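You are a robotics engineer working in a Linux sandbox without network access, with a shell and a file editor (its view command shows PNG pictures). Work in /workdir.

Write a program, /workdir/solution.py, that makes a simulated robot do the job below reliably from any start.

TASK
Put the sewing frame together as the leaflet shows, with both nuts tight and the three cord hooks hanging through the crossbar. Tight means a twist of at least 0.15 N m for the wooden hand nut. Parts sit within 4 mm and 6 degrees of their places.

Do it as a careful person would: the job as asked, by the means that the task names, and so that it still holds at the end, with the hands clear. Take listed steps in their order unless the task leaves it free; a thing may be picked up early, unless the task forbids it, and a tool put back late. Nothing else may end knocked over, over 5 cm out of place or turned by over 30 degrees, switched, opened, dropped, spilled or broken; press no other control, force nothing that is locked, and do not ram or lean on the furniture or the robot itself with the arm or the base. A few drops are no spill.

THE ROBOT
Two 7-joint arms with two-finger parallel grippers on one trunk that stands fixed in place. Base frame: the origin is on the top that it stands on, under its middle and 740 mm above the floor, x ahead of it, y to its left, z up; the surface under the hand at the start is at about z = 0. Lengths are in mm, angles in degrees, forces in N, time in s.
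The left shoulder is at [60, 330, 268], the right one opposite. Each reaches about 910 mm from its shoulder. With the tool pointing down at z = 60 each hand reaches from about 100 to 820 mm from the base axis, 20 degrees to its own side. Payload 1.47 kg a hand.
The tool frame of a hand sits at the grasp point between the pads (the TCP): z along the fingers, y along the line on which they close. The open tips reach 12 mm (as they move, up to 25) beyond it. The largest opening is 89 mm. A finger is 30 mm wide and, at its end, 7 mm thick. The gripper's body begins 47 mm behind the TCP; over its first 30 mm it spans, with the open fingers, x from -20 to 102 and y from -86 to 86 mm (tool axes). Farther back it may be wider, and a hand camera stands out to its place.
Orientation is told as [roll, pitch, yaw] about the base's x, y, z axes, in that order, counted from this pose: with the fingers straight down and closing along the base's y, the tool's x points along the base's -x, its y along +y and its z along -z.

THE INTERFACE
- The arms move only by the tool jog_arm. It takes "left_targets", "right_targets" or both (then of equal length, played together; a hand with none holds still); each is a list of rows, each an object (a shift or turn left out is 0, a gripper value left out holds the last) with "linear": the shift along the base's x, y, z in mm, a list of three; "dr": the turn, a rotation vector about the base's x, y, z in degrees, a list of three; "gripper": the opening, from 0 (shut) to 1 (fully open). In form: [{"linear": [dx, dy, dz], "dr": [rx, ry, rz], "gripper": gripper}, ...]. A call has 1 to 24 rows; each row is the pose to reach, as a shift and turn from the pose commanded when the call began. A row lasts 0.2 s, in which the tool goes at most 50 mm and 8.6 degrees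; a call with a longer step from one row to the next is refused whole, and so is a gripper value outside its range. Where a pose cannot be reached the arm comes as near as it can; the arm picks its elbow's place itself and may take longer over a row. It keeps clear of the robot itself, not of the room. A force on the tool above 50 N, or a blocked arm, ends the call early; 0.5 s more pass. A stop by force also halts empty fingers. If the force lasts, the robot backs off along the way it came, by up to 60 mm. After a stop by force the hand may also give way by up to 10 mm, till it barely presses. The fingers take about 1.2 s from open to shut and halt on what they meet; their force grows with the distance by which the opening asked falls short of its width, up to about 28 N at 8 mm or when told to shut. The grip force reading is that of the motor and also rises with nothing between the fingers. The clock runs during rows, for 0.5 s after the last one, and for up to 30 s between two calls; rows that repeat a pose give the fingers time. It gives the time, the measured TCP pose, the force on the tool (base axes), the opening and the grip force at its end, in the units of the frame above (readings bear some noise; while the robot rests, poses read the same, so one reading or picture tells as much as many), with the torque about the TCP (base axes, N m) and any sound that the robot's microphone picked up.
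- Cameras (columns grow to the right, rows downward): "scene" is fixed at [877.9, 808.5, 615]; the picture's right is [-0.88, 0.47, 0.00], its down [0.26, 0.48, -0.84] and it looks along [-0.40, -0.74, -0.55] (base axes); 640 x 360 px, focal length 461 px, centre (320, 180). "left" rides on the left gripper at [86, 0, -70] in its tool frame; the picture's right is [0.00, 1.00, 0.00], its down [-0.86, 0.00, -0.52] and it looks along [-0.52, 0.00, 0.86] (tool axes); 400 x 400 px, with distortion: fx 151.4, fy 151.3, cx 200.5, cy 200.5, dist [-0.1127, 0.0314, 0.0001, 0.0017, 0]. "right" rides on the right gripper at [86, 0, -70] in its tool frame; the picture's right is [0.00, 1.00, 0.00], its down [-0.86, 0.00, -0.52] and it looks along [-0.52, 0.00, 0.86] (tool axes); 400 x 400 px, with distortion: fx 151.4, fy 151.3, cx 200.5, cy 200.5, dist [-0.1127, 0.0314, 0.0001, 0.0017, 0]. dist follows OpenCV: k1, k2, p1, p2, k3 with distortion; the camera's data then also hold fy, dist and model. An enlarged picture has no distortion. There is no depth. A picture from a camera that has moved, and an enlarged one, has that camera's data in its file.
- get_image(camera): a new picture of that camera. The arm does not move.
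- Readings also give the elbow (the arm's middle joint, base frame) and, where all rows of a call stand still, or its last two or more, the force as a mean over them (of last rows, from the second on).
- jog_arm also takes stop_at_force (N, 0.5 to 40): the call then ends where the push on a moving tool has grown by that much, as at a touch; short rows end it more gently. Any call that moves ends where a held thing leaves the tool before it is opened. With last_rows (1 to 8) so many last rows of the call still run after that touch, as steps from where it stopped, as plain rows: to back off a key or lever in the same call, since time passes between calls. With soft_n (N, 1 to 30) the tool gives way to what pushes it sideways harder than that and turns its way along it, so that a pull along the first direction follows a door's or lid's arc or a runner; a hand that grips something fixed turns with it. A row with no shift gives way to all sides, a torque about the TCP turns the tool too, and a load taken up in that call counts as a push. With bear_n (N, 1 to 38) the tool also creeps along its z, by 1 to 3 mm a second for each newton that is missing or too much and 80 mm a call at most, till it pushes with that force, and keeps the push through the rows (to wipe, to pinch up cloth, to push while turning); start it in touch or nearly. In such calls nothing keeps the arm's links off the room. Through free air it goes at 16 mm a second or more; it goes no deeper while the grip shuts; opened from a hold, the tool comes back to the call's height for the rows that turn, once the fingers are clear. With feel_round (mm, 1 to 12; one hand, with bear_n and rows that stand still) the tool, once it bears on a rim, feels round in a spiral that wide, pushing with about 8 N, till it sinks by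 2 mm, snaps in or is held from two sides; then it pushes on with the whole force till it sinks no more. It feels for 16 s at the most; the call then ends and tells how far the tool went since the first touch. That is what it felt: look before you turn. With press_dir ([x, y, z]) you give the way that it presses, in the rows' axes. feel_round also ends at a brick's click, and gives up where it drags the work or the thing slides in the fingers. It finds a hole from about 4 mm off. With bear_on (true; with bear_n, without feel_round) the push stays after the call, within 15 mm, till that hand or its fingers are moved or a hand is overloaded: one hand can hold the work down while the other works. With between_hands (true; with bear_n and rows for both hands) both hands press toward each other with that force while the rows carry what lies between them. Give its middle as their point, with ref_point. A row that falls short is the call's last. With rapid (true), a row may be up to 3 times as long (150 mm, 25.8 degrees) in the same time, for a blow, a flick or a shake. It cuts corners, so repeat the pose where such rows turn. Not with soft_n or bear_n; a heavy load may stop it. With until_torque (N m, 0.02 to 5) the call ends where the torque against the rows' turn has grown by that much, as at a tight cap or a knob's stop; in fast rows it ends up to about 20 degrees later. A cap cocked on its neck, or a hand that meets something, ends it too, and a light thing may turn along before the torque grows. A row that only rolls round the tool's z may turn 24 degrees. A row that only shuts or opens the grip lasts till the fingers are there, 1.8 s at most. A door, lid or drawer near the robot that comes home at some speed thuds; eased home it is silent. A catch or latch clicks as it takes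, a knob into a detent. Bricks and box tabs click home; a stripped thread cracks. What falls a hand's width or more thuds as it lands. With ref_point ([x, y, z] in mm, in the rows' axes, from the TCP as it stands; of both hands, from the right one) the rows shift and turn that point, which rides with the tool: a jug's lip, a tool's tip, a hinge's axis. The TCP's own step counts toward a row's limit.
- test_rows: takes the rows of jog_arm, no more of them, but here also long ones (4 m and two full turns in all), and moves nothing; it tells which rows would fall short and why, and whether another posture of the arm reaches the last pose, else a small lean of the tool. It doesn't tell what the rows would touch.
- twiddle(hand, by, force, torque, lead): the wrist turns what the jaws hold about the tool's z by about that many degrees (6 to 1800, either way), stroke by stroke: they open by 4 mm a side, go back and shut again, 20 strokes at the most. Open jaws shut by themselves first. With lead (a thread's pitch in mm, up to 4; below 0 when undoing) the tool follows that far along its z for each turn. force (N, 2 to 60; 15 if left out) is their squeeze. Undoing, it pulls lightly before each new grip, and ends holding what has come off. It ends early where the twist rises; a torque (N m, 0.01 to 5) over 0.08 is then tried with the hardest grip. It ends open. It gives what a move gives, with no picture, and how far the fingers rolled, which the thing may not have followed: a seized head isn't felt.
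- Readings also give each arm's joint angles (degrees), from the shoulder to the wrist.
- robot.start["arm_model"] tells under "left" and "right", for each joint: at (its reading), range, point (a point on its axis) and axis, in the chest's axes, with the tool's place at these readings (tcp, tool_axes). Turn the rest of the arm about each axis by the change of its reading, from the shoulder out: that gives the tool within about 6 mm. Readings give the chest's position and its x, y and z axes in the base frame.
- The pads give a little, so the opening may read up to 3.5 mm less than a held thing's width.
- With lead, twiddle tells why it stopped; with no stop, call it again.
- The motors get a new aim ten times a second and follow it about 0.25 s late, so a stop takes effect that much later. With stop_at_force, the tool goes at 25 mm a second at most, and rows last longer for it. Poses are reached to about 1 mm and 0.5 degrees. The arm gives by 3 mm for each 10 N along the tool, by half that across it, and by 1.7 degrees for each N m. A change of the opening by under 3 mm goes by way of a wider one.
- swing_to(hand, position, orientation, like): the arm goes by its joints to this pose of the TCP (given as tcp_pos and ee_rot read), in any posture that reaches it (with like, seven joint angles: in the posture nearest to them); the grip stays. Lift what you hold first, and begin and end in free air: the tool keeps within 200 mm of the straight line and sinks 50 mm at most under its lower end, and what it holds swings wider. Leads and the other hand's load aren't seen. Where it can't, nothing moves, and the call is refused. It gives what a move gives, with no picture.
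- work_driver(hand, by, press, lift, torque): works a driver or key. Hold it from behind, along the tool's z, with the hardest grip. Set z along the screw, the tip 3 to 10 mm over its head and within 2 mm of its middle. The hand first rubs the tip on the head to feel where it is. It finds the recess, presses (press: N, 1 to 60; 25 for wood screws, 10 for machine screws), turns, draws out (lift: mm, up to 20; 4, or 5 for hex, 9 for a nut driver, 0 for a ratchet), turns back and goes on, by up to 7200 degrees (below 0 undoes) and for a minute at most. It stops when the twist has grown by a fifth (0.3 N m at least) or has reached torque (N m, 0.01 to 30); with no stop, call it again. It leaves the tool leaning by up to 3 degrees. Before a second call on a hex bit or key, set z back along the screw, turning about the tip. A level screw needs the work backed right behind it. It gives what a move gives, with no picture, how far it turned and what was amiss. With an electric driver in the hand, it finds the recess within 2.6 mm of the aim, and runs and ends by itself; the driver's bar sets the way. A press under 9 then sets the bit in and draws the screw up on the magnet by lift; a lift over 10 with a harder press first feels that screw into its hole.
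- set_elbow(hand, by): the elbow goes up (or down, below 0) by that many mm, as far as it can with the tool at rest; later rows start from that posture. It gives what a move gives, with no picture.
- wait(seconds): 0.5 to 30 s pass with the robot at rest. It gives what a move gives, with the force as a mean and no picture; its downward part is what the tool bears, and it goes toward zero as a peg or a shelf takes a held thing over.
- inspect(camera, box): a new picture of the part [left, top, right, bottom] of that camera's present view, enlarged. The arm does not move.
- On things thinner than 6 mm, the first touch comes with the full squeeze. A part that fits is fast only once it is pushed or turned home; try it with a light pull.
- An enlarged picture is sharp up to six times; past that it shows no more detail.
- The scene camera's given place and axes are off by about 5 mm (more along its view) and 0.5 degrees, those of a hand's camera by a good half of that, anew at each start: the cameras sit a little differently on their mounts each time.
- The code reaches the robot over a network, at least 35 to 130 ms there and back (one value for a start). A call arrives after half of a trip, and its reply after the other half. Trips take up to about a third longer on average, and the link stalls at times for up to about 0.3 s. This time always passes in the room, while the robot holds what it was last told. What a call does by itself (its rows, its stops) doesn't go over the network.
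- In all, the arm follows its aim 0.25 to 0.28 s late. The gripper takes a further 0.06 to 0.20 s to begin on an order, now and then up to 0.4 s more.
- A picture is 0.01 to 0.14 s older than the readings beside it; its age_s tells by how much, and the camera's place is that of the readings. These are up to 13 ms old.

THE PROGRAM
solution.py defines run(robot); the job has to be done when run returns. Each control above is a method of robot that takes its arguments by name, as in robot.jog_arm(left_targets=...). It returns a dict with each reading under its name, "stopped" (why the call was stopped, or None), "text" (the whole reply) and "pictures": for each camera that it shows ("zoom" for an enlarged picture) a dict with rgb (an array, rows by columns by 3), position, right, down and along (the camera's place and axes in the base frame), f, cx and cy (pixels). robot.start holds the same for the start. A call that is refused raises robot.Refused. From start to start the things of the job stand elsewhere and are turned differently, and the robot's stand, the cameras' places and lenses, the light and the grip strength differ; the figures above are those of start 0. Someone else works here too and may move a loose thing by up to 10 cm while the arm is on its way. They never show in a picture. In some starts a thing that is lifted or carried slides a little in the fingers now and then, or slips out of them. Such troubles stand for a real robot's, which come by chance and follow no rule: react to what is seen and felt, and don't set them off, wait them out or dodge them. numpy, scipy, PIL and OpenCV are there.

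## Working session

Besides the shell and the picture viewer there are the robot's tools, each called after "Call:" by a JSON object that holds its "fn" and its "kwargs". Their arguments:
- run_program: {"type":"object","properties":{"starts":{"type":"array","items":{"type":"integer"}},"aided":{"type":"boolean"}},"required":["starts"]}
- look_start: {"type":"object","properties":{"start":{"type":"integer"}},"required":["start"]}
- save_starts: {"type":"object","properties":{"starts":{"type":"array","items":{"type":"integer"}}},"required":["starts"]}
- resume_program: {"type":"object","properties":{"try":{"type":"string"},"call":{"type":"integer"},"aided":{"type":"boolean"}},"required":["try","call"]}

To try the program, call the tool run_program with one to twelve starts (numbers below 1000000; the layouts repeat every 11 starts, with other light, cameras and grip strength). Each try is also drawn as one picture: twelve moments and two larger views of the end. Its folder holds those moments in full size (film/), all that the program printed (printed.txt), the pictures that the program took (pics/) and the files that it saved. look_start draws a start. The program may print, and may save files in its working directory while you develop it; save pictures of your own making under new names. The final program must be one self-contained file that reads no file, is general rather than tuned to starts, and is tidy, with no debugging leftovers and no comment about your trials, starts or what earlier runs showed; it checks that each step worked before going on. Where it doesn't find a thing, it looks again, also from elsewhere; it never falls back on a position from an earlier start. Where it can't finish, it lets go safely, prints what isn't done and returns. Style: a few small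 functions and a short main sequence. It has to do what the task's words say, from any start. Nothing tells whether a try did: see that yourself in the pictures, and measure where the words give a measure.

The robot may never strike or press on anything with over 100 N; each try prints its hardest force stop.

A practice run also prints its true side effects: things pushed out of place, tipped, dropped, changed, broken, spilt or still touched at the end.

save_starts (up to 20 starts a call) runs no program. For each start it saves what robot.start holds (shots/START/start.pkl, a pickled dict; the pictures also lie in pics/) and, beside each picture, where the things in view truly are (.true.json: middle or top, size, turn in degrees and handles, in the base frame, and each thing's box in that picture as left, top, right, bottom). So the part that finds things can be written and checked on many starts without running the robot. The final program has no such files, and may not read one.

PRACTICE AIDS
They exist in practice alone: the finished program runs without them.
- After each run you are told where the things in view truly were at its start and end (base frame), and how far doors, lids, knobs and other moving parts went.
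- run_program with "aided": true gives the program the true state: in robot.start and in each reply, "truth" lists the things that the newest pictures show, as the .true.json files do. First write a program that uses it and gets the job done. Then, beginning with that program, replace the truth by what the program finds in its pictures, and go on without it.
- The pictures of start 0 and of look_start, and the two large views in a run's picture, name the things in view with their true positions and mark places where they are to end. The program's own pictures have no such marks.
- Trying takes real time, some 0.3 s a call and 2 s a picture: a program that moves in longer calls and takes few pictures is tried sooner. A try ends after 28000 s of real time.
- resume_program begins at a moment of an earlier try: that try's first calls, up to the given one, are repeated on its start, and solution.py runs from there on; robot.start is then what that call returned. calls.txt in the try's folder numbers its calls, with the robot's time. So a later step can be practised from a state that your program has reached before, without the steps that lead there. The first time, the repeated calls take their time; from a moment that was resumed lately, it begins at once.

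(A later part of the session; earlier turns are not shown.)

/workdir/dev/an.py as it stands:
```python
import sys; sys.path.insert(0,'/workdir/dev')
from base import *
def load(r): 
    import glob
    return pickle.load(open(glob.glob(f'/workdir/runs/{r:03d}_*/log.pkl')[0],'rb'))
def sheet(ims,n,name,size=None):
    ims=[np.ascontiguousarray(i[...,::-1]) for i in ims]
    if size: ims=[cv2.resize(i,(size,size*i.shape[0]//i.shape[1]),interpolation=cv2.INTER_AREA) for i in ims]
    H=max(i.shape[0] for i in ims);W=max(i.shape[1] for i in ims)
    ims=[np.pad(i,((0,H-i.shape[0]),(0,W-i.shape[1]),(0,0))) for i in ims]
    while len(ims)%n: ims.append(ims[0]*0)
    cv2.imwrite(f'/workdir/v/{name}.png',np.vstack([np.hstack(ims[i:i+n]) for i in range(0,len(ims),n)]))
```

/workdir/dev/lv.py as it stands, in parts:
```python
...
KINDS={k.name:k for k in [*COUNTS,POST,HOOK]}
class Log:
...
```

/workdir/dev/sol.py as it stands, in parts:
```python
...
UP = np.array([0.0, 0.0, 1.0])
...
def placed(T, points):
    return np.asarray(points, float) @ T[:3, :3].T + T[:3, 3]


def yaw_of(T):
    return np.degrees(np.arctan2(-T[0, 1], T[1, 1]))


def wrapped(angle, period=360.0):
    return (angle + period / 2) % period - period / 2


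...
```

Call:
{"fn": "run_program", "kwargs": {"starts": [20,21,22,23,24,25,26,27,28,29,30,31], "aided": true}}

```text
start 20: the program ran to its end; ended at 833 s after 357 calls; force stops 0; side effects: none; picture: runs/016_start20/film.png
truly, at the start (base frame, mm): upright middle [388.0, -258.0, 121.0], turned 90.0 degrees; upright middle [388.0, -178.0, 121.0], turned 90.0 degrees; collar middle [513.0, -258.0, 18.0], turned 90.0 degrees; collar middle [513.0, -178.0, 18.0], turned 90.0 degrees; crossbar middle [538.0, 27.0, 27.0], turned 90.0 degrees; cord hook middle [353.0, 227.0, 57.0], turned 90.0 degrees; cord hook middle [353.0, 272.0, 57.0], turned 90.0 degrees; cord hook middle [353.0, 317.0, 57.0], turned 90.0 degrees; fence strip middle [538.0, 272.0, 23.0], turned 90.0 degrees; wooden hand nut middle [453.0, 232.0, 20.0], turned 90.0 degrees; wooden hand nut middle [453.0, 312.0, 20.0], turned 90.0 degrees; frame bed middle [398.0, 27.0, 30.0], turned 90.0 degrees; leaflet middle [181.0, 45.0, 133.0], turned 90.0 degrees; green work board middle [448.0, 27.0, 38.0], turned 90.0 degrees
truly, at the end (base frame, mm): upright middle [434.0, -85.0, 125.0], turned 90.0 degrees; upright middle [433.0, 139.0, 125.0], turned 89.0 degrees; collar middle [433.0, -85.0, 188.0], turned 87.0 degrees; collar middle [432.0, 139.0, 188.0], turned 90.0 degrees; crossbar middle [433.0, 27.0, 201.0], turned 90.0 degrees; cord hook middle [435.0, -22.0, 189.0], turned 90.0 degrees; cord hook middle [434.0, 27.0, 189.0], turned 90.0 degrees; cord hook middle [433.0, 78.0, 189.0], turned 90.0 degrees; fence strip middle [434.0, 28.0, 50.0], turned 90.0 degrees; wooden hand nut middle [434.0, -85.0, 216.0], turned 136.0 degrees; wooden hand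 nut middle [433.0, 139.0, 216.0], turned 77.0 degrees; blue paste cloth middle [267.0, 670.0, 27.0]
end 832.8

start 21: the program ran to its end; ended at 836 s after 357 calls; force stops 0; side effects: none; picture: runs/016_start21/film.png
truly, at the start (base frame, mm): upright middle [388.0, -158.0, 121.0], turned 90.0 degrees; upright middle [388.0, -78.0, 121.0], turned 90.0 degrees; collar middle [513.0, -158.0, 18.0], turned 90.0 degrees; collar middle [513.0, -78.0, 18.0], turned 90.0 degrees; crossbar middle [538.0, 127.0, 27.0], turned 90.0 degrees; cord hook middle [353.0, 327.0, 57.0], turned 90.0 degrees; cord hook middle [353.0, 372.0, 57.0], turned 90.0 degrees; cord hook middle [353.0, 417.0, 57.0], turned 90.0 degrees; fence strip middle [538.0, 372.0, 23.0], turned 90.0 degrees; wooden hand nut middle [453.0, 332.0, 20.0], turned 90.0 degrees; wooden hand nut middle [453.0, 412.0, 20.0], turned 90.0 degrees; frame bed middle [398.0, 127.0, 30.0], turned 90.0 degrees; green work board middle [448.0, 127.0, 38.0], turned 90.0 degrees; leaflet middle [174.0, 23.0, 133.0], turned 91.0 degrees
truly, at the end (base frame, mm): upright middle [433.0, 15.0, 125.0], turned 89.0 degrees; upright middle [433.0, 239.0, 125.0], turned 88.0 degrees; collar middle [434.0, 15.0, 188.0], turned 88.0 degrees; collar middle [433.0, 239.0, 188.0], turned 90.0 degrees; crossbar middle [434.0, 126.0, 201.0], turned 90.0 degrees; cord hook middle [434.0, 74.0, 189.0], turned 90.0 degrees; cord hook middle [434.0, 127.0, 189.0], turned 90.0 degrees; cord hook middle [435.0, 177.0, 189.0], turned 90.0 degrees; fence strip middle [433.0, 127.0, 50.0], turned 90.0 degrees; wooden hand nut middle [433.0, 15.0, 216.0], turned 136.0 degrees; wooden hand nut middle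 [433.0, 239.0, 216.0], turned 75.0 degrees; frame bed middle [398.0, 127.0, 30.0], turned 90.0 degrees; green work board middle [448.0, 127.0, 38.0], turned 90.0 degrees
end 836.3

start 22: the program ran to its end; ended at 941 s after 407 calls; force stops 0; side effects: none; picture: runs/016_start22/film.png
truly, at the start (base frame, mm): upright middle [388.0, -158.0, 121.0], turned 90.0 degrees; upright middle [388.0, -78.0, 121.0], turned 90.0 degrees; collar middle [513.0, -158.0, 18.0], turned 90.0 degrees; collar middle [513.0, -78.0, 18.0], turned 90.0 degrees; crossbar middle [538.0, 127.0, 27.0], turned 90.0 degrees; cord hook middle [353.0, 327.0, 57.0], turned 90.0 degrees; cord hook middle [353.0, 372.0, 57.0], turned 90.0 degrees; cord hook middle [353.0, 417.0, 57.0], turned 90.0 degrees; fence strip middle [538.0, 372.0, 23.0], turned 90.0 degrees; wooden hand nut middle [453.0, 332.0, 20.0], turned 90.0 degrees; wooden hand nut middle [453.0, 412.0, 20.0], turned 90.0 degrees; frame bed middle [398.0, 127.0, 30.0], turned 90.0 degrees; green work board middle [448.0, 127.0, 38.0], turned 90.0 degrees; leaflet middle [180.0, 4.0, 133.0], turned 90.0 degrees
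truly, at the end (base frame, mm): upright middle [433.0, 15.0, 125.0], turned 89.0 degrees; upright middle [433.0, 239.0, 125.0], turned 88.0 degrees; collar middle [434.0, 15.0, 188.0], turned 88.0 degrees; collar middle [433.0, 239.0, 188.0], turned 80.0 degrees; crossbar middle [434.0, 127.0, 201.0], turned 90.0 degrees; cord hook middle [435.0, 77.0, 189.0], turned 90.0 degrees; cord hook middle [435.0, 127.0, 189.0], turned 90.0 degrees; cord hook middle [434.0, 177.0, 189.0], turned 90.0 degrees; fence strip middle [433.0, 127.0, 50.0], turned 90.0 degrees; wooden hand nut middle [433.0, 15.0, 216.0], turned 137.0 degrees; wooden hand nut middle [433.0, 239.0, 216.0], turned 75.0 degrees; frame bed middle [398.0, 127.0, 30.0], turned 90.0 degrees; green work board middle [448.0, 127.0, 38.0], turned 90.0 degrees
Trying again: the upright does not go into its place.
end 940.9

start 23: the program ran to its end; ended at 850 s after 349 calls; force stops 0; side effects: none; picture: runs/016_start23/film.png
truly, at the start (base frame, mm): upright middle [388.0, -358.0, 121.0], turned 90.0 degrees; upright middle [388.0, -278.0, 121.0], turned 90.0 degrees; collar middle [513.0, -358.0, 18.0], turned 90.0 degrees; collar middle [513.0, -278.0, 18.0], turned 90.0 degrees; crossbar middle [538.0, -73.0, 27.0], turned 90.0 degrees; cord hook middle [353.0, 127.0, 57.0], turned 90.0 degrees; cord hook middle [353.0, 172.0, 57.0], turned 90.0 degrees; cord hook middle [353.0, 217.0, 57.0], turned 90.0 degrees; fence strip middle [538.0, 172.0, 23.0], turned 90.0 degrees; wooden hand nut middle [453.0, 132.0, 20.0], turned 90.0 degrees; wooden hand nut middle [453.0, 212.0, 20.0], turned 90.0 degrees; frame bed middle [398.0, -73.0, 30.0], turned 90.0 degrees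; leaflet middle [171.0, 26.0, 133.0], turned 90.0 degrees; green work board middle [448.0, -73.0, 38.0], turned 90.0 degrees
truly, at the end (base frame, mm): upright middle [433.0, -185.0, 125.0], turned 89.0 degrees; upright middle [433.0, 39.0, 125.0], turned 88.0 degrees; collar middle [434.0, -184.0, 188.0], turned 88.0 degrees; collar middle [433.0, 39.0, 188.0], turned 90.0 degrees; crossbar middle [433.0, -73.0, 201.0], turned 90.0 degrees; cord hook middle [433.0, -123.0, 189.0], turned 91.0 degrees; cord hook middle [434.0, -72.0, 189.0], turned 90.0 degrees; cord hook middle [434.0, -23.0, 189.0], turned 90.0 degrees; fence strip middle [433.0, -72.0, 50.0], turned 90.0 degrees; wooden hand nut middle [433.0, -185.0, 216.0], turned 136.0 degrees; wooden hand nut middle [433.0, 39.0, 216.0], turned 76.0 degrees; blue paste cloth middle [267.0, 570.0, 27.0]; rag tray middle [163.0, 582.0, 7.0], turned 90.0 degrees
end 849.4

start 24: the program ran to its end; ended at 806 s after 334 calls; force stops 0; side effects: none; picture: runs/016_start24/film.png
truly, at the start (base frame, mm): upright middle [388.0, -258.0, 121.0], turned 90.0 degrees; upright middle [388.0, -178.0, 121.0], turned 90.0 degrees; collar middle [513.0, -258.0, 18.0], turned 90.0 degrees; collar middle [513.0, -178.0, 18.0], turned 90.0 degrees; crossbar middle [538.0, 27.0, 27.0], turned 90.0 degrees; cord hook middle [353.0, 227.0, 57.0], turned 90.0 degrees; cord hook middle [353.0, 272.0, 57.0], turned 90.0 degrees; cord hook middle [353.0, 317.0, 57.0], turned 90.0 degrees; fence strip middle [538.0, 272.0, 23.0], turned 90.0 degrees; wooden hand nut middle [453.0, 232.0, 20.0], turned 90.0 degrees; wooden hand nut middle [453.0, 312.0, 20.0], turned 90.0 degrees; frame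 bed middle [398.0, 27.0, 30.0], turned 90.0 degrees; leaflet middle [171.0, 10.0, 133.0], turned 87.0 degrees; green work board middle [448.0, 27.0, 38.0], turned 90.0 degrees
truly, at the end (base frame, mm): upright middle [433.0, -85.0, 125.0], turned 89.0 degrees; upright middle [433.0, 139.0, 125.0], turned 88.0 degrees; collar middle [433.0, -84.0, 188.0], turned 89.0 degrees; collar middle [434.0, 139.0, 188.0], turned 90.0 degrees; crossbar middle [433.0, 27.0, 201.0], turned 90.0 degrees; cord hook middle [432.0, -24.0, 189.0], turned 91.0 degrees; cord hook middle [433.0, 26.0, 189.0], turned 91.0 degrees; cord hook middle [433.0, 76.0, 189.0], turned 90.0 degrees; fence strip middle [433.0, 27.0, 50.0], turned 90.0 degrees; wooden hand nut middle [433.0, -85.0, 216.0], turned 137.0 degrees; wooden hand nut middle [433.0, 139.0, 216.0], turned 77.0 degrees; blue paste cloth middle [267.0, 670.0, 27.0]
end 805.6

start 25: the program ran to its end; ended at 826 s after 347 calls; force stops 0; side effects: none; picture: runs/016_start25/film.png
truly, at the start (base frame, mm): upright middle [388.0, -258.0, 121.0], turned 90.0 degrees; upright middle [388.0, -178.0, 121.0], turned 90.0 degrees; collar middle [513.0, -258.0, 18.0], turned 90.0 degrees; collar middle [513.0, -178.0, 18.0], turned 90.0 degrees; crossbar middle [538.0, 27.0, 27.0], turned 90.0 degrees; cord hook middle [353.0, 227.0, 57.0], turned 90.0 degrees; cord hook middle [353.0, 272.0, 57.0], turned 90.0 degrees; cord hook middle [353.0, 317.0, 57.0], turned 90.0 degrees; fence strip middle [538.0, 272.0, 23.0], turned 90.0 degrees; wooden hand nut middle [453.0, 232.0, 20.0], turned 90.0 degrees; wooden hand nut middle [453.0, 312.0, 20.0], turned 90.0 degrees; frame bed middle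 [398.0, 27.0, 30.0], turned 90.0 degrees; green work board middle [448.0, 27.0, 38.0], turned 90.0 degrees; leaflet middle [175.0, 22.0, 133.0], turned 90.0 degrees
truly, at the end (base frame, mm): upright middle [433.0, -85.0, 125.0], turned 90.0 degrees; upright middle [433.0, 139.0, 125.0], turned 88.0 degrees; collar middle [433.0, -84.0, 188.0], turned 89.0 degrees; collar middle [432.0, 139.0, 188.0], turned 90.0 degrees; crossbar middle [433.0, 27.0, 201.0], turned 90.0 degrees; cord hook middle [434.0, -24.0, 189.0], turned 90.0 degrees; cord hook middle [433.0, 27.0, 189.0], turned 90.0 degrees; cord hook middle [433.0, 77.0, 189.0], turned 91.0 degrees; fence strip middle [433.0, 27.0, 50.0], turned 90.0 degrees; wooden hand nut middle [433.0, -85.0, 216.0], turned 137.0 degrees; wooden hand nut middle [433.0, 139.0, 216.0], turned 76.0 degrees; blue paste cloth middle [267.0, 670.0, 27.0]
end 826.2

start 26: the program ran to its end; ended at 840 s after 362 calls; force stops 0; side effects: none; picture: runs/016_start26/film.png
truly, at the start (base frame, mm): upright middle [388.0, -258.0, 121.0], turned 90.0 degrees; upright middle [388.0, -178.0, 121.0], turned 90.0 degrees; collar middle [513.0, -258.0, 18.0], turned 90.0 degrees; collar middle [513.0, -178.0, 18.0], turned 90.0 degrees; crossbar middle [538.0, 27.0, 27.0], turned 90.0 degrees; cord hook middle [353.0, 227.0, 57.0], turned 90.0 degrees; cord hook middle [353.0, 272.0, 57.0], turned 90.0 degrees; cord hook middle [353.0, 317.0, 57.0], turned 90.0 degrees; fence strip middle [538.0, 272.0, 23.0], turned 90.0 degrees; wooden hand nut middle [453.0, 232.0, 20.0], turned 90.0 degrees; wooden hand nut middle [453.0, 312.0, 20.0], turned 90.0 degrees; frame bed middle [398.0, 27.0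, 30.0], turned 90.0 degrees; green work board middle [448.0, 27.0, 38.0], turned 90.0 degrees; leaflet middle [173.0, 7.0, 133.0], turned 91.0 degrees
truly, at the end (base frame, mm): upright middle [433.0, -85.0, 125.0], turned 89.0 degrees; upright middle [434.0, 139.0, 125.0], turned 88.0 degrees; collar middle [433.0, -85.0, 188.0], turned 87.0 degrees; collar middle [433.0, 138.0, 188.0], turned 92.0 degrees; crossbar middle [433.0, 26.0, 201.0], turned 90.0 degrees; cord hook middle [433.0, -24.0, 189.0], turned 90.0 degrees; cord hook middle [433.0, 26.0, 189.0], turned 89.0 degrees; cord hook middle [432.0, 76.0, 189.0], turned 90.0 degrees; fence strip middle [433.0, 27.0, 50.0], turned 90.0 degrees; wooden hand nut middle [433.0, -85.0, 216.0], turned 136.0 degrees; wooden hand nut middle [434.0, 139.0, 216.0], turned 77.0 degrees; blue paste cloth middle [268.0, 670.0, 27.0]
end 839.6

start 27: the program ran to its end; ended at 897 s after 417 calls; force stops 0; side effects: none; picture: runs/016_start27/film.png
truly, at the start (base frame, mm): upright middle [388.0, -358.0, 121.0], turned 90.0 degrees; upright middle [388.0, -278.0, 121.0], turned 90.0 degrees; collar middle [513.0, -358.0, 18.0], turned 90.0 degrees; collar middle [513.0, -278.0, 18.0], turned 90.0 degrees; crossbar middle [538.0, -73.0, 27.0], turned 90.0 degrees; cord hook middle [353.0, 127.0, 57.0], turned 90.0 degrees; cord hook middle [353.0, 172.0, 57.0], turned 90.0 degrees; cord hook middle [353.0, 217.0, 57.0], turned 90.0 degrees; fence strip middle [538.0, 172.0, 23.0], turned 90.0 degrees; wooden hand nut middle [453.0, 132.0, 20.0], turned 90.0 degrees; wooden hand nut middle [453.0, 212.0, 20.0], turned 90.0 degrees; leaflet middle [185.0, 45.0, 133.0], turned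 90.0 degrees; frame bed middle [398.0, -73.0, 30.0], turned 90.0 degrees; green work board middle [448.0, -73.0, 38.0], turned 90.0 degrees
truly, at the end (base frame, mm): upright middle [434.0, -185.0, 125.0], turned 89.0 degrees; upright middle [433.0, 39.0, 125.0], turned 89.0 degrees; collar middle [433.0, -185.0, 188.0], turned 79.0 degrees; collar middle [433.0, 39.0, 188.0], turned 90.0 degrees; crossbar middle [434.0, -73.0, 201.0], turned 90.0 degrees; cord hook middle [434.0, -124.0, 189.0], turned 90.0 degrees; cord hook middle [433.0, -74.0, 189.0], turned 90.0 degrees; cord hook middle [433.0, -24.0, 189.0], turned 90.0 degrees; fence strip middle [433.0, -73.0, 50.0], turned 90.0 degrees; wooden hand nut middle [434.0, -185.0, 216.0], turned 137.0 degrees; wooden hand nut middle [433.0, 39.0, 216.0], turned 76.0 degrees; blue paste cloth middle [267.0, 570.0, 27.0]; rag tray middle [163.0, 582.0, 7.0], turned 90.0 degrees
Trying again: the upright does not go into its place.
end 896.7

start 28: the program ran to its end; ended at 869 s after 370 calls; force stops 0; side effects: none; picture: runs/016_start28/film.png
truly, at the start (base frame, mm): upright middle [388.0, -258.0, 121.0], turned 90.0 degrees; upright middle [388.0, -178.0, 121.0], turned 90.0 degrees; collar middle [513.0, -258.0, 18.0], turned 90.0 degrees; collar middle [513.0, -178.0, 18.0], turned 90.0 degrees; crossbar middle [538.0, 27.0, 27.0], turned 90.0 degrees; cord hook middle [353.0, 227.0, 57.0], turned 90.0 degrees; cord hook middle [353.0, 272.0, 57.0], turned 90.0 degrees; cord hook middle [353.0, 317.0, 57.0], turned 90.0 degrees; fence strip middle [538.0, 272.0, 23.0], turned 90.0 degrees; wooden hand nut middle [453.0, 232.0, 20.0], turned 90.0 degrees; wooden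 hand nut middle [453.0, 312.0, 20.0], turned 90.0 degrees; frame bed middle [398.0, 27.0, 30.0], turned 90.0 degrees; green work board middle [448.0, 27.0, 38.0], turned 90.0 degrees; leaflet middle [168.0, 15.0, 133.0], turned 93.0 degrees
truly, at the end (base frame, mm): upright middle [433.0, -85.0, 125.0], turned 89.0 degrees; upright middle [433.0, 139.0, 125.0], turned 89.0 degrees; collar middle [433.0, -84.0, 188.0], turned 88.0 degrees; collar middle [434.0, 139.0, 188.0], turned 90.0 degrees; crossbar middle [433.0, 27.0, 201.0], turned 90.0 degrees; cord hook middle [435.0, -23.0, 189.0], turned 90.0 degrees; cord hook middle [434.0, 27.0, 189.0], turned 90.0 degrees; cord hook middle [434.0, 76.0, 189.0], turned 90.0 degrees; fence strip middle [433.0, 27.0, 50.0], turned 90.0 degrees; wooden hand nut middle [433.0, -85.0, 216.0], turned 135.0 degrees; wooden hand nut middle [433.0, 139.0, 216.0], turned 77.0 degrees; blue paste cloth middle [268.0, 670.0, 27.0]
end 869.0

start 29: the program ran to its end; ended at 872 s after 374 calls; force stops 0; side effects: none; picture: runs/016_start29/film.png
truly, at the start (base frame, mm): upright middle [388.0, -358.0, 121.0], turned 90.0 degrees; upright middle [388.0, -278.0, 121.0], turned 90.0 degrees; collar middle [513.0, -358.0, 18.0], turned 90.0 degrees; collar middle [513.0, -278.0, 18.0], turned 90.0 degrees; crossbar middle [538.0, -73.0, 27.0], turned 90.0 degrees; cord hook middle [353.0, 127.0, 57.0], turned 90.0 degrees; cord hook middle [353.0, 172.0, 57.0], turned 90.0 degrees; cord hook middle [353.0, 217.0, 57.0], turned 90.0 degrees; fence strip middle [538.0, 172.0, 23.0], turned 90.0 degrees; wooden hand nut middle [453.0, 132.0, 20.0], turned 90.0 degrees; wooden hand nut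 middle [453.0, 212.0, 20.0], turned 90.0 degrees; leaflet middle [161.0, 40.0, 133.0], turned 89.0 degrees; frame bed middle [398.0, -73.0, 30.0], turned 90.0 degrees; green work board middle [448.0, -73.0, 38.0], turned 90.0 degrees
truly, at the end (base frame, mm): upright middle [433.0, -185.0, 125.0], turned 90.0 degrees; upright middle [433.0, 39.0, 125.0], turned 88.0 degrees; collar middle [433.0, -185.0, 188.0], turned 87.0 degrees; collar middle [433.0, 38.0, 188.0], turned 90.0 degrees; crossbar middle [433.0, -73.0, 201.0], turned 90.0 degrees; cord hook middle [434.0, -121.0, 189.0], turned 90.0 degrees; cord hook middle [433.0, -73.0, 189.0], turned 90.0 degrees; cord hook middle [433.0, -23.0, 189.0], turned 91.0 degrees; fence strip middle [434.0, -72.0, 50.0], turned 90.0 degrees; wooden hand nut middle [433.0, -185.0, 216.0], turned 136.0 degrees; wooden hand nut middle [433.0, 39.0, 216.0], turned 76.0 degrees; blue paste cloth middle [268.0, 570.0, 27.0]; rag tray middle [163.0, 582.0, 7.0], turned 90.0 degrees
end 872.4

start 30: the program ran to its end; ended at 833 s after 342 calls; force stops 0; side effects: none; picture: runs/016_start30/film.png
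truly, at the start (base frame, mm): upright middle [388.0, -358.0, 121.0], turned 90.0 degrees; upright middle [388.0, -278.0, 121.0], turned 90.0 degrees; collar middle [513.0, -358.0, 18.0], turned 90.0 degrees; collar middle [513.0, -278.0, 18.0], turned 90.0 degrees; crossbar middle [538.0, -73.0, 27.0], turned 90.0 degrees; cord hook middle [353.0, 127.0, 57.0], turned 90.0 degrees; cord hook middle [353.0, 172.0, 57.0], turned 90.0 degrees; cord hook middle [353.0, 217.0, 57.0], turned 90.0 degrees; fence strip middle [538.0, 172.0, 23.0], turned 90.0 degrees; wooden hand nut middle [453.0, 132.0, 20.0], turned 90.0 degrees; wooden hand nut middle [453.0, 212.0, 20.0], turned 90.0 degrees; frame bed middle [398.0, -73.0, 30.0], turned 90.0 degrees; leaflet middle [159.0, -23.0, 133.0], turned 90.0 degrees; green work board middle [448.0, -73.0, 38.0], turned 90.0 degrees
truly, at the end (base frame, mm): upright middle [433.0, -185.0, 125.0], turned 89.0 degrees; upright middle [433.0, 39.0, 125.0], turned 88.0 degrees; collar middle [434.0, -185.0, 188.0], turned 88.0 degrees; collar middle [434.0, 39.0, 188.0], turned 89.0 degrees; crossbar middle [433.0, -74.0, 201.0], turned 90.0 degrees; cord hook middle [434.0, -123.0, 189.0], turned 90.0 degrees; cord hook middle [434.0, -72.0, 189.0], turned 90.0 degrees; cord hook middle [433.0, -23.0, 189.0], turned 90.0 degrees; fence strip middle [433.0, -72.0, 50.0], turned 90.0 degrees; wooden hand nut middle [433.0, -185.0, 216.0], turned 136.0 degrees; wooden hand nut middle [433.0, 39.0, 216.0], turned 76.0 degrees; blue paste cloth middle [268.0, 570.0, 27.0]; rag tray middle [163.0, 582.0, 7.0], turned 90.0 degrees
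end 833.4

start 31: the program ran to its end; ended at 826 s after 362 calls; force stops 0; side effects: none; picture: runs/016_start31/film.png
truly, at the start (base frame, mm): upright middle [388.0, -258.0, 121.0], turned 90.0 degrees; upright middle [388.0, -178.0, 121.0], turned 90.0 degrees; collar middle [513.0, -258.0, 18.0], turned 90.0 degrees; collar middle [513.0, -178.0, 18.0], turned 90.0 degrees; crossbar middle [538.0, 27.0, 27.0], turned 90.0 degrees; cord hook middle [353.0, 227.0, 57.0], turned 90.0 degrees; cord hook middle [353.0, 272.0, 57.0], turned 90.0 degrees; cord hook middle [353.0, 317.0, 57.0], turned 90.0 degrees; fence strip middle [538.0, 272.0, 23.0], turned 90.0 degrees; wooden hand nut middle [453.0, 232.0, 20.0], turned 90.0 degrees; wooden hand nut middle [453.0, 312.0, 20.0], turned 90.0 degrees; frame bed middle [398.0, 27.0, 30.0], turned 90.0 degrees; leaflet middle [181.0, 45.0, 133.0], turned 90.0 degrees; green work board middle [448.0, 27.0, 38.0], turned 90.0 degrees
truly, at the end (base frame, mm): upright middle [433.0, -85.0, 125.0], turned 90.0 degrees; upright middle [433.0, 139.0, 125.0], turned 88.0 degrees; collar middle [433.0, -85.0, 188.0], turned 89.0 degrees; collar middle [433.0, 138.0, 188.0], turned 90.0 degrees; crossbar middle [433.0, 27.0, 201.0], turned 90.0 degrees; cord hook middle [434.0, -23.0, 189.0], turned 90.0 degrees; cord hook middle [434.0, 27.0, 189.0], turned 90.0 degrees; cord hook middle [434.0, 76.0, 189.0], turned 90.0 degrees; fence strip middle [432.0, 26.0, 50.0], turned 90.0 degrees; wooden hand nut middle [433.0, -85.0, 216.0], turned 136.0 degrees; wooden hand nut middle [433.0, 139.0, 216.0], turned 75.0 degrees; blue paste cloth middle [268.0, 670.0, 27.0]
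end 825.7
```

```bash
cd /workdir/dev; mkdir -p old16; cp p1_vision.py p2_hand.py p3_job.py p9_log.py sol.py old16/; python rep.py 16
```

```text
--- 20 832.8 fen upr upr!!F!! col col cro han han cor! cor cor
    209.9 c113 v47 grasp upright 0.57 moved [-0.1 0.2 0. -0. -0.7 0. ] w 11.4 yaw -0.2 TRUE-est [-1.4 0.9 -2.7] yaw 3.0 tilt 0
--- 21 836.3 fen upr upr!! col col cro han han cor cor cor
    760.2 c314 v82 seat cord hook -0.1 [ 0.4 -4. -0.1 -1.5 -0.3 -0. ] TRUE-est [-0.6 0.1 -0.9] yaw 0.0 tilt 0
--- 22 940.9 fen upr! upr!!F!!F!!F!!F!!F!!F upr!!F!!F!! col col cro han han cor cor cor
    12.7 c18 v12 MISS l upright 10 [ 390.9 -149.1 16. ] -0.2
    211.1 c105 v44 FELT 16.7
    269.8 c150 v47 TROUBLE the upright does not go into its place
    281.5 c159 v51 grasp upright 0.46 moved [-11.6 -0.4 -0.3 0.1 -3.6 -0. ] w 11.6 yaw -0.3 TRUE-est [-0.4 -1. -2. ] yaw 3.0 tilt 4
--- 23 849.4 fen upr upr col col cro han han cor cor cor
    789.1 c316 v86 grasp cord hook 0.73 moved [-0.8 -0.1 3.4 -0.1 -0.1 0. ] w 19.1 yaw -0.0 TRUE-est [1.3 1.9 1. ] yaw 0.0 tilt 0
--- 24 805.6 fen upr upr col col cro han han cor cor cor
--- 25 826.2 fen upr upr col col cro han han cor cor cor
    331.5 c187 v69 grasp hand nut 0.75 moved [-0.1 0.2 -2.7 0. -0.6 0. ] w 33.7 yaw 60.0 TRUE-est [1. 0.6 0.3] yaw 60.0 tilt 0
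    518.1 c232 v73 MISS l hand nut 10 [452.5 312. 12. ] 0.3
    519.8 c234 v74 MISS l hand nut 15 [452.5 312. 12. ] 0.3
    519.8 c234 v74 SEARCH hand nut [452.5 312. 12. ] rpy[0. 0. 0.3]
    529.7 c240 v77 PIN True hand nut [407.1 333.5 12. ] rpy[0. 0. 0.3] -> [406.8 333.7 12. ] rpy[0. 0. 1.2] TRUE-est [0.2 0.3 0. ] yaw 1.0 tilt 0
    544.5 c252 v81 grasp hand nut 0.76 moved [-2.6 0.1 -0. -0. -1.7 0. ] w 33.6 yaw 0.1 TRUE-est [3.1 0. 2.1] yaw 0.0 tilt 0
    805.9 c337 v97 grasp cord hook 0.76 moved [-0.2 0.1 2.6 -0. 0.2 0. ] w 19.1 yaw -0.0 TRUE-est [1.3 0.8 0.6] yaw 0.0 tilt 0
--- 26 839.6 fen upr upr col col cro han han cor cor cor
    346.3 c203 v69 grasp hand nut 0.77 moved [-0.1 0.4 -4.7 0. -0. -0. ] w 33.6 yaw 60.1 TRUE-est [0.9 0.5 0.2] yaw 60.0 tilt 1
--- 27 896.7 fen!! upr!!F!!F!!F!!F!!F!!F upr!!F!!F!! upr col col cro han han cor cor cor
    163.6 c84 v37 FELT 3.8
    227.2 c139 v40 TROUBLE the upright does not go into its place
    238.3 c148 v44 grasp upright 0.57 moved [-7.8 -0. -0.2 0. -2.3 -0. ] w 11.8 yaw 0.1 TRUE-est [ 1.5 -0.4 -0.3] yaw 4.0 tilt 3
    811.2 c370 v85 grasp cord hook 0.69 moved [ 0.5 -0.3 3.2 -0. 1.1 -0. ] w 19.2 yaw 0.1 TRUE-est [ 0.1 -1.1 -0. ] yaw 0.0 tilt 0
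--- 28 869.0 fen!!F!!F!!F!! upr!!F!!F!! upr col col cro han han cor cor cor
    127.1 c61 v33 grasp fence strip 0.54 moved [-0.3 -0.3 0. -0. -0. -0.2] w 12.1 yaw 0.8 TRUE-est [-0.2 0.7 -2.9] yaw 1.0 tilt 0
    383.1 c223 v69 grasp hand nut 0.76 moved [-0.4 -0.6 -3. -0. -0.1 0. ] w 33.4 yaw 60.1 TRUE-est [ 0.1 -0. 0.3] yaw 60.0 tilt 0
    580.7 c272 v75 grasp hand nut 0.74 moved [ 0.2 -0.6 -3.5 0. -0.5 -0. ] w 33.4 yaw 0.2 TRUE-est [-1.1 -0.2 -0.1] yaw 0.0 tilt 0
--- 29 872.4 fen upr upr col col cro han han cor cor cor
--- 30 833.4 fen upr upr col col cro han han cor cor cor
    105.5 c48 v29 MISS l fence strip 15 [536.6 172.7 12. ] -0.2
    105.5 c48 v29 SEARCH fence strip [536.6 172.7 12. ] rpy[ 0. 0. -0.2]
    118.7 c54 v32 PIN True fence strip [497. 188.9 12. ] rpy[0. 0. 1.5] -> [497. 188.9 11.6] rpy[0. 0. 1.5] TRUE-est [1. 0.1 0.4] yaw 2.0 tilt 0
    543.4 c242 v79 grasp hand nut 0.76 moved [-1.7 -0.1 1. 0. -0.4 -0. ] w 33.6 yaw -0.1 TRUE-est [ 2.8 -0.7 1.7] yaw 0.0 tilt 0
    792.1 c319 v91 seat cord hook -0.0 [ 0.7 2.7 -0. 1. -0.1 0. ] TRUE-est [ 1.1 -0.8 -1. ] yaw 0.0 tilt 0
--- 31 825.7 fen! upr upr col col cro han han cor cor cor
    169.3 c89 v40 grasp upright 0.62 moved [-0.3 -0. 0. -0.1 0.5 -0. ] w 11.7 yaw 0.0 TRUE-est [ 2.5 -0.7 -0. ] yaw 0.0 tilt 0
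    269.3 c155 v58 grasp collar 0.71 moved [-1.3 -0.3 1. -0. -0.6 0. ] w 36.1 yaw -0.0 TRUE-est [ 2.7 -0.6 1.3] yaw 0.0 tilt 0
```

View /workdir/runs/016_start27/film.png

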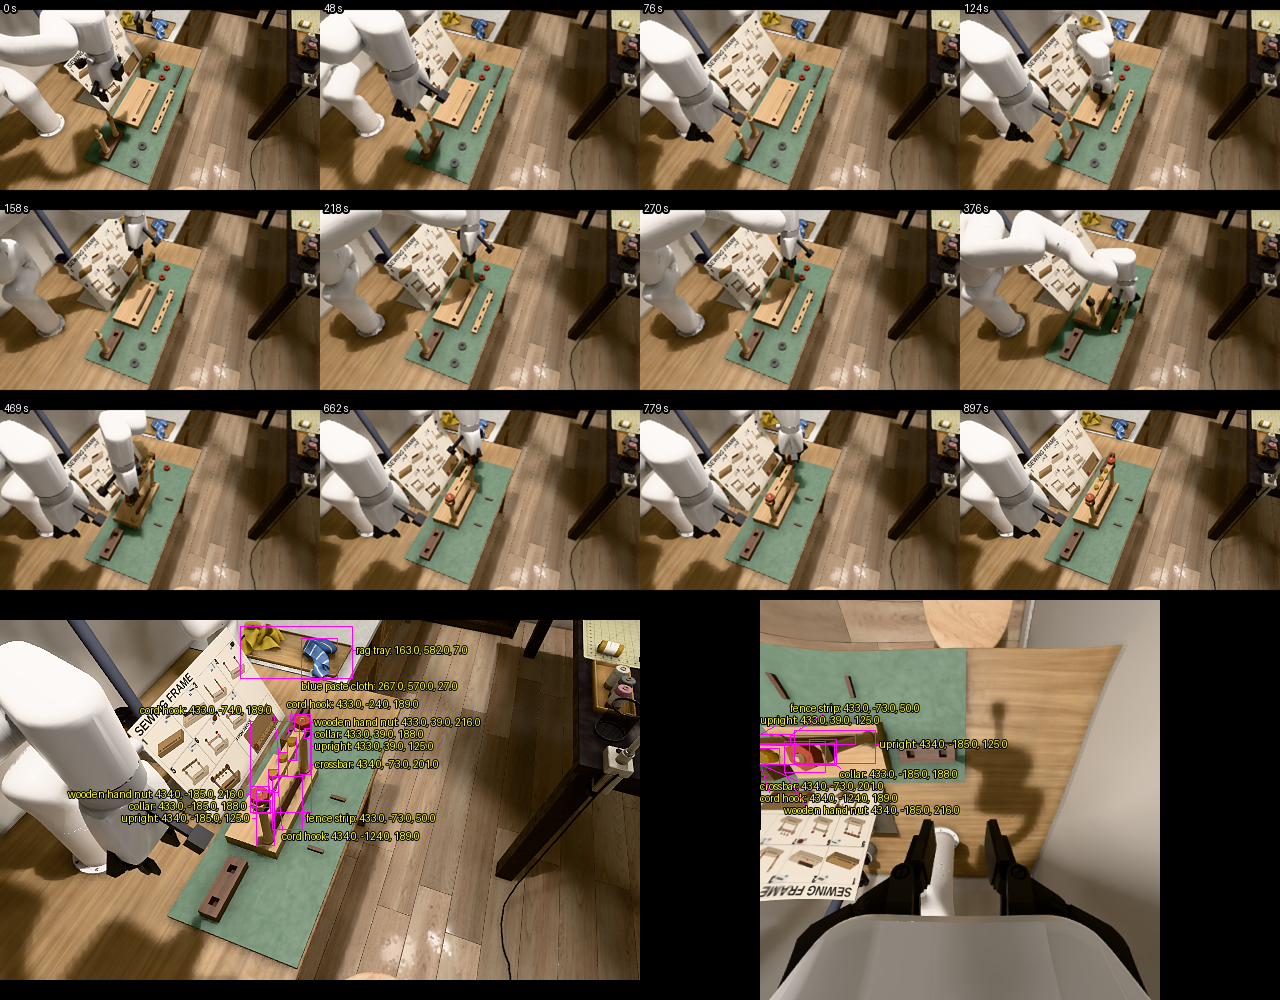

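```bash
cd /workdir/runs; for s in 22 27 20 28; do echo "## $s"; awk '/==== upright/{p=1} /==== collar/{p=0} p' 016_start$s/trace.txt | grep -E "====|grasp|lowered|felt|FELT|seat|\[11\]" | sed 's/  */ /g' | cut -c1-150 | head -42; done; grep -E "grasp fence|lowered|felt" 016_start28/trace.txt | head -7| sed 's/  */ /g'
```

```text
## 22
 139.3 c67 v34 ==== upright 112.0
 165.4 c79 v37 felt 0.0
 167.8 c83 v40 grasp upright 0.59 moved [-0.7 -0.6 -0. -0.1 0.3 -0. ] w 11.8 yaw 0.2 TRUE-est [ 0.2 -0.5 -0.5] yaw 0.0 tilt 0
 180.7 c89 v40 lowered True 0.5 [1.7 0.3] from [ 0.1 -0.4]
 183.2 c92 v41 seat upright 0.0 [ 0.3 0.4 0. -0. -0.1 0. ] TRUE-est [-0.8 -0.6 -0. ] yaw 0.0 tilt 0
 183.2 c92 v41 ==== upright -112.0
 211.1 c105 v44 FELT 16.7
 213.3 c109 v47 grasp upright 0.59 moved [ 0.1 -0. -0. -0.2 -0.1 -0. ] w 11.6 yaw -0.2 TRUE-est [-0.3 -0.9 -1.1] yaw 3.0 tilt 1
 229.1 c119 v47 . jog r [11] [434.8, 16.9, 252.3] F [0.2, -0.3, 0.8] 
 229.1 c119 v47 lowered False 27.3 [ 2. -0.2] from [-0.1 -0.4]
 238.3 c126 v47 . jog r [11] [433.3, 16.9, 253.4] F [-0.4, -0.4, 1.2] 
 238.3 c126 v47 lowered False 28.4 [-0.2 0.3] from [-0.5 0. ]
 245.2 c131 v47 . jog r [11] [434.9, 16.7, 253.3] F [0.3, -1.0, 0.4] 
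 245.2 c131 v47 lowered False 28.3 [ 2.2 -0.1] from [1.1 0.3]
 255.1 c139 v47 . jog r [11] [433.7, 17.0, 253.3] F [1.5, 0.5, 1.0] 
 255.1 c139 v47 lowered False 28.3 [1. 0.2] from [-1.1 0.3]
 260.6 c143 v47 . jog r [11] [433.5, 16.7, 253.2] F [0.6, -0.5, 1.0] 
 260.6 c143 v47 lowered False 28.1 [0.8 0.3] from [0. 1.]
 268.5 c149 v47 . jog r [11] [435.5, 15.5, 252.9] F [0.3, -0.5, 1.4] 
 268.5 c149 v47 lowered False 27.9 [ 2.8 -1.3] from [ 0. -0.8]
 271.1 c151 v47 ==== upright -112.0
 279.2 c155 v48 felt 0.0
 281.5 c159 v51 grasp upright 0.46 moved [-11.6 -0.4 -0.3 0.1 -3.6 -0. ] w 11.6 yaw -0.3 TRUE-est [-0.4 -1. -2. ] yaw 3.0 tilt 4
 295.0 c167 v51 . jog r [11] [431.7, 16.1, 254.2] F [0.2, -0.5, 0.6] 
 295.0 c167 v51 lowered False 29.4 [1.2 0.7] from [0.1 0.2]
 304.0 c174 v51 . jog r [11] [432.3, 15.2, 254.2] F [0.5, 0.1, -0.6] 
 304.0 c174 v51 lowered False 29.4 [2.2 0.1] from [ 0.4 -0.1]
 317.3 c183 v51 . jog r [11] [431.0, 15.8, 227.4] F [0.5, 0.3, 1.0] 
 317.3 c183 v51 lowered True 2.6 [0.2 0.8] from [ 1.4 -0.2]
 319.9 c186 v52 seat upright 0.0 [ 0. -0. 0. 0. -0.1 -0. ] TRUE-est [-0.4 -1.1 -0. ] yaw 1.0 tilt 0
## 27
 131.9 c68 v34 ==== upright 112.0
 163.6 c84 v37 FELT 3.8
 165.8 c88 v40 grasp upright 0.56 moved [-0.1 0.1 -0. 0.1 -0. 0. ] w 11.8 yaw 0.1 TRUE-est [ 0.5 -1. -1.2] yaw 4.0 tilt 0
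 181.1 c99 v40 . jog r [11] [434.5, 39.8, 241.2] F [-0.3, 0.3, 0.8] 
 181.1 c99 v40 lowered False 27.4 [1. 0.5] from [ 0.1 -0.4]
 189.3 c106 v40 . jog r [11] [433.8, 39.6, 241.2] F [1.5, 0.5, 0.2] 
 189.3 c106 v40 lowered False 27.4 [0.6 0.2] from [-0.4 0. ]
 199.6 c115 v40 . jog r [11] [434.5, 40.1, 241.2] F [-1.0, -0.6, -0.1] 
 199.6 c115 v40 lowered False 27.4 [1.2 0.4] from [ 1.5 -0.5]
 209.8 c124 v40 . jog r [11] [433.2, 39.6, 242.2] F [0.0, -0.6, -0.1] 
 209.8 c124 v40 lowered False 28.4 [-0.3 0.3] from [-1.1 0.4]
 219.9 c133 v40 . jog r [11] [433.3, 40.4, 242.1] F [-0.3, -0.1, 0.8] 
 219.9 c133 v40 lowered False 28.3 [-0.3 0.7] from [0.1 1.1]
 226.3 c138 v40 . jog r [11] [434.7, 38.2, 241.8] F [-0.7, -0.4, 0.6] 
 226.3 c138 v40 lowered False 28.1 [ 2.2 -1.3] from [ 0.3 -1.2]
 228.4 c140 v40 ==== upright 112.0
 236.1 c144 v41 felt 0.0
 238.3 c148 v44 grasp upright 0.57 moved [-7.8 -0. -0.2 0. -2.3 -0. ] w 11.8 yaw 0.1 TRUE-est [ 1.5 -0.4 -0.3] yaw 4.0 tilt 3
 252.6 c158 v44 . jog r [11] [435.3, 40.0, 240.8] F [0.0, 0.1, 0.3] 
 252.6 c158 v44 lowered False 27.2 [1.5 0.2] from [ 0.7 -0.2]
 259.1 c163 v44 . jog r [11] [435.4, 40.2, 240.1] F [-0.4, 0.1, 0.8] 
 259.1 c163 v44 lowered False 26.6 [0.8 0.2] from [ 0. -0.3]
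 271.7 c172 v44 . jog r [11] [435.0, 39.0, 214.0] F [-0.2, 0.7, 0.2] 
 271.7 c172 v44 lowered True 0.4 [0.8 0.7] from [ 0.9 -0.6]
 274.0 c175 v45 seat upright 0.0 [-0.2 0.6 0. 0.1 -0. 0. ] TRUE-est [ 0.9 -0.9 -0. ] yaw 0.0 tilt 0
 274.0 c175 v45 ==== upright -112.0
 298.4 c187 v48 felt 0.0
 300.6 c191 v51 grasp upright 0.6 moved [-0.6 0. -0. 0. 0.1 0. ] w 11.7 yaw 0.1 TRUE-est [ 1.5 -0.9 -0.2] yaw 0.0 tilt 1
 312.1 c197 v51 lowered True 0.0 [-0.1 0.4] from [-0.1 0.5]
 314.4 c200 v52 seat upright 0.0 [-0. 0.1 0. 0. -0. 0. ] TRUE-est [ 0.5 -0.7 -0. ] yaw 0.0 tilt 0
## 20
 136.6 c71 v34 ==== upright 112.0
 167.4 c85 v37 felt 0.0
 169.6 c89 v40 grasp upright 0.61 moved [-0.1 0.5 -0. -0.1 0.2 -0. ] w 11.7 yaw -0.2 TRUE-est [0.7 1. 0.6] yaw 0.0 tilt 0
 180.7 c94 v40 lowered True -0.0 [-0.1 0.1] from [-0.4 0. ]
 183.1 c97 v41 seat upright 0.0 [ 0.2 -0.1 0. -0.1 -0.1 0. ] TRUE-est [-0.1 0.6 -0. ] yaw 0.0 tilt 0
 183.1 c97 v41 ==== upright -112.0
 207.7 c109 v44 felt 0.0
 209.9 c113 v47 grasp upright 0.57 moved [-0.1 0.2 0. -0. -0.7 0. ] w 11.4 yaw -0.2 TRUE-est [-1.4 0.9 -2.7] yaw 3.0 tilt 0
 222.6 c121 v47 . jog r [11] [432.6, -83.8, 239.9] F [-0.4, 0.7, 0.1] 
 222.6 c121 v47 lowered False 30.0 [ 1.8 -0.2] from [-0.1 0.5]
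 231.8 c127 v47 . jog r [11] [432.0, -83.6, 213.1] F [1.1, -1.1, 0.2] 
 231.8 c127 v47 lowered True 3.2 [1.3 0.4] from [-0.2 -0.3]
 234.1 c130 v48 seat upright 0.0 [ 0.3 0. 0. -0.1 -0.1 0. ] TRUE-est [-0.5 0.3 -0. ] yaw 1.0 tilt 0
## 28
 161.7 c89 v34 ==== upright 112.0
 193.0 c103 v37 felt 0.0
 195.2 c107 v40 grasp upright 0.62 moved [-0.2 -0.3 0. -0.1 -0.2 0. ] w 11.7 yaw 0.1 TRUE-est [-1.2 -0.3 -2.1] yaw 3.0 tilt 0
 207.7 c114 v40 . jog r [11] [433.8, 140.5, 238.9] F [0.5, -0.8, 0.5] 
 207.7 c114 v40 lowered False 28.7 [0.1 0.8] from [-0.3 0.2]
 213.4 c118 v40 . jog r [11] [434.8, 139.7, 238.3] F [-0.4, -0.2, 0.4] 
 213.4 c118 v40 lowered False 28.1 [1.1 0.3] from [-0.2 -0.3]
 221.9 c123 v40 . jog r [11] [434.9, 139.4, 212.1] F [-0.2, -0.1, 0.8] 
 221.9 c123 v40 lowered True 1.9 [1.3 0.4] from [1. 0.2]
 224.3 c126 v41 seat upright 0.0 [ 0.1 0.5 0. 0. -0. -0. ] TRUE-est [-1.1 -0.5 -0. ] yaw 0.0 tilt 0
 224.3 c126 v41 ==== upright -112.0
 249.1 c138 v44 felt 0.0
 251.3 c142 v47 grasp upright 0.6 moved [-0.7 -0.1 0. -0.2 0.2 -0. ] w 11.7 yaw 0.4 TRUE-est [-0.6 0. 0.2] yaw 0.0 tilt 0
 263.3 c148 v47 lowered True 0.4 [0.6 0.4] from [0.3 0.4]
 265.7 c151 v48 seat upright 0.0 [ 0.3 0.3 0. 0. -0. 0. ] TRUE-est [-1.1 -0.2 -0. ] yaw 1.0 tilt 0
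 124.9 c58 v31 felt 0.0
 127.1 c61 v33 grasp fence strip 0.54 moved [-0.3 -0.3 0. -0. -0. -0.2] w 12.1 yaw 0.8 TRUE-est [-0.2 0.7 -2.9] yaw 1.0 tilt 0
 141.7 c72 v33 lowered False 11.9 [0.6 0.3] from [-0.2 0.8]
 146.6 c76 v33 lowered False 12.0 [0.5 0.4] from [0.4 0.2]
 152.5 c81 v33 lowered False 12.0 [ 2.5 -1.6] from [ 1.2 -0.2]
 159.3 c86 v33 lowered True 3.1 [-0.5 0.2] from [-1.1 -0.4]
 193.0 c103 v37 felt 0.0
```

```bash
cd /workdir/dev; cat > tsw.py <<'EOF'
from lv import *
for d in sorted(glob.glob('/workdir/runs/01[3-6]_*')):
    run,s=int(d.split('/')[-1][:3]),int(d.split('start')[1])
    try: L=Log(run,s)
    except Exception: continue
    out=[]
    for tag,k,T,vs in L.fits:
        if tag!='grasp' or k not in sys.argv[1]: continue
        e=L.L['views'][vs[0]]
        if not e.get('truth') or not e.get('held'): continue
        g=e['held'][1]; tool=e['tool']; P=tool@g; c=placed(P,UP*KINDS[k].size[2]/2)
        t=[x for x in e['truth'] if x['name'].endswith(k)]
        if not t: continue
        t=min(t,key=lambda x:norm(np.array(x['centre'])-c))
        if norm(np.array(t['centre'])-c)>45: continue
        rel=wrapped(yaw_of(tool)-(t['yaw']-90),90); pri=wrapped(yaw_of(tool)-yaw_of(P),90)
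        if abs(rel-pri)>1.4: out.append(f"prior {pri:.1f} true {rel:.1f} dz {t['centre'][2]-c[2]:.1f}")
    if out: print(run,s,' | '.join(out))
EOF
python tsw.py upright
```

```text
14 3 prior -9.6 true -11.6 dz 0.4 | prior -10.3 true -12.4 dz 0.1
14 7 prior -9.6 true -11.2 dz -2.1
14 9 prior -12.5 true -11.0 dz -0.4
15 12 prior -4.4 true -12.5 dz 1.6
15 2 prior -9.4 true -13.6 dz -0.9
15 4 prior -20.2 true -14.2 dz -3.9 | prior -21.7 true -14.0 dz -3.6 | prior -23.0 true -14.2 dz -3.1 | prior -13.2 true -14.6 dz -3.6 | prior -23.9 true -15.2 dz -2.9 | prior -23.0 true -15.2 dz -6.0 | prior -24.0 true -15.4 dz -7.0 | prior -17.4 true -14.8 dz -4.1 | prior -12.3 true -14.6 dz -3.8
16 20 prior -11.3 true -14.6 dz -2.7
16 22 prior -11.0 true -14.2 dz -1.1 | prior -11.0 true -14.3 dz -2.0
16 27 prior -10.8 true -14.7 dz -1.2 | prior -10.8 true -14.7 dz -0.2
16 28 prior -11.2 true -14.0 dz -2.1
```

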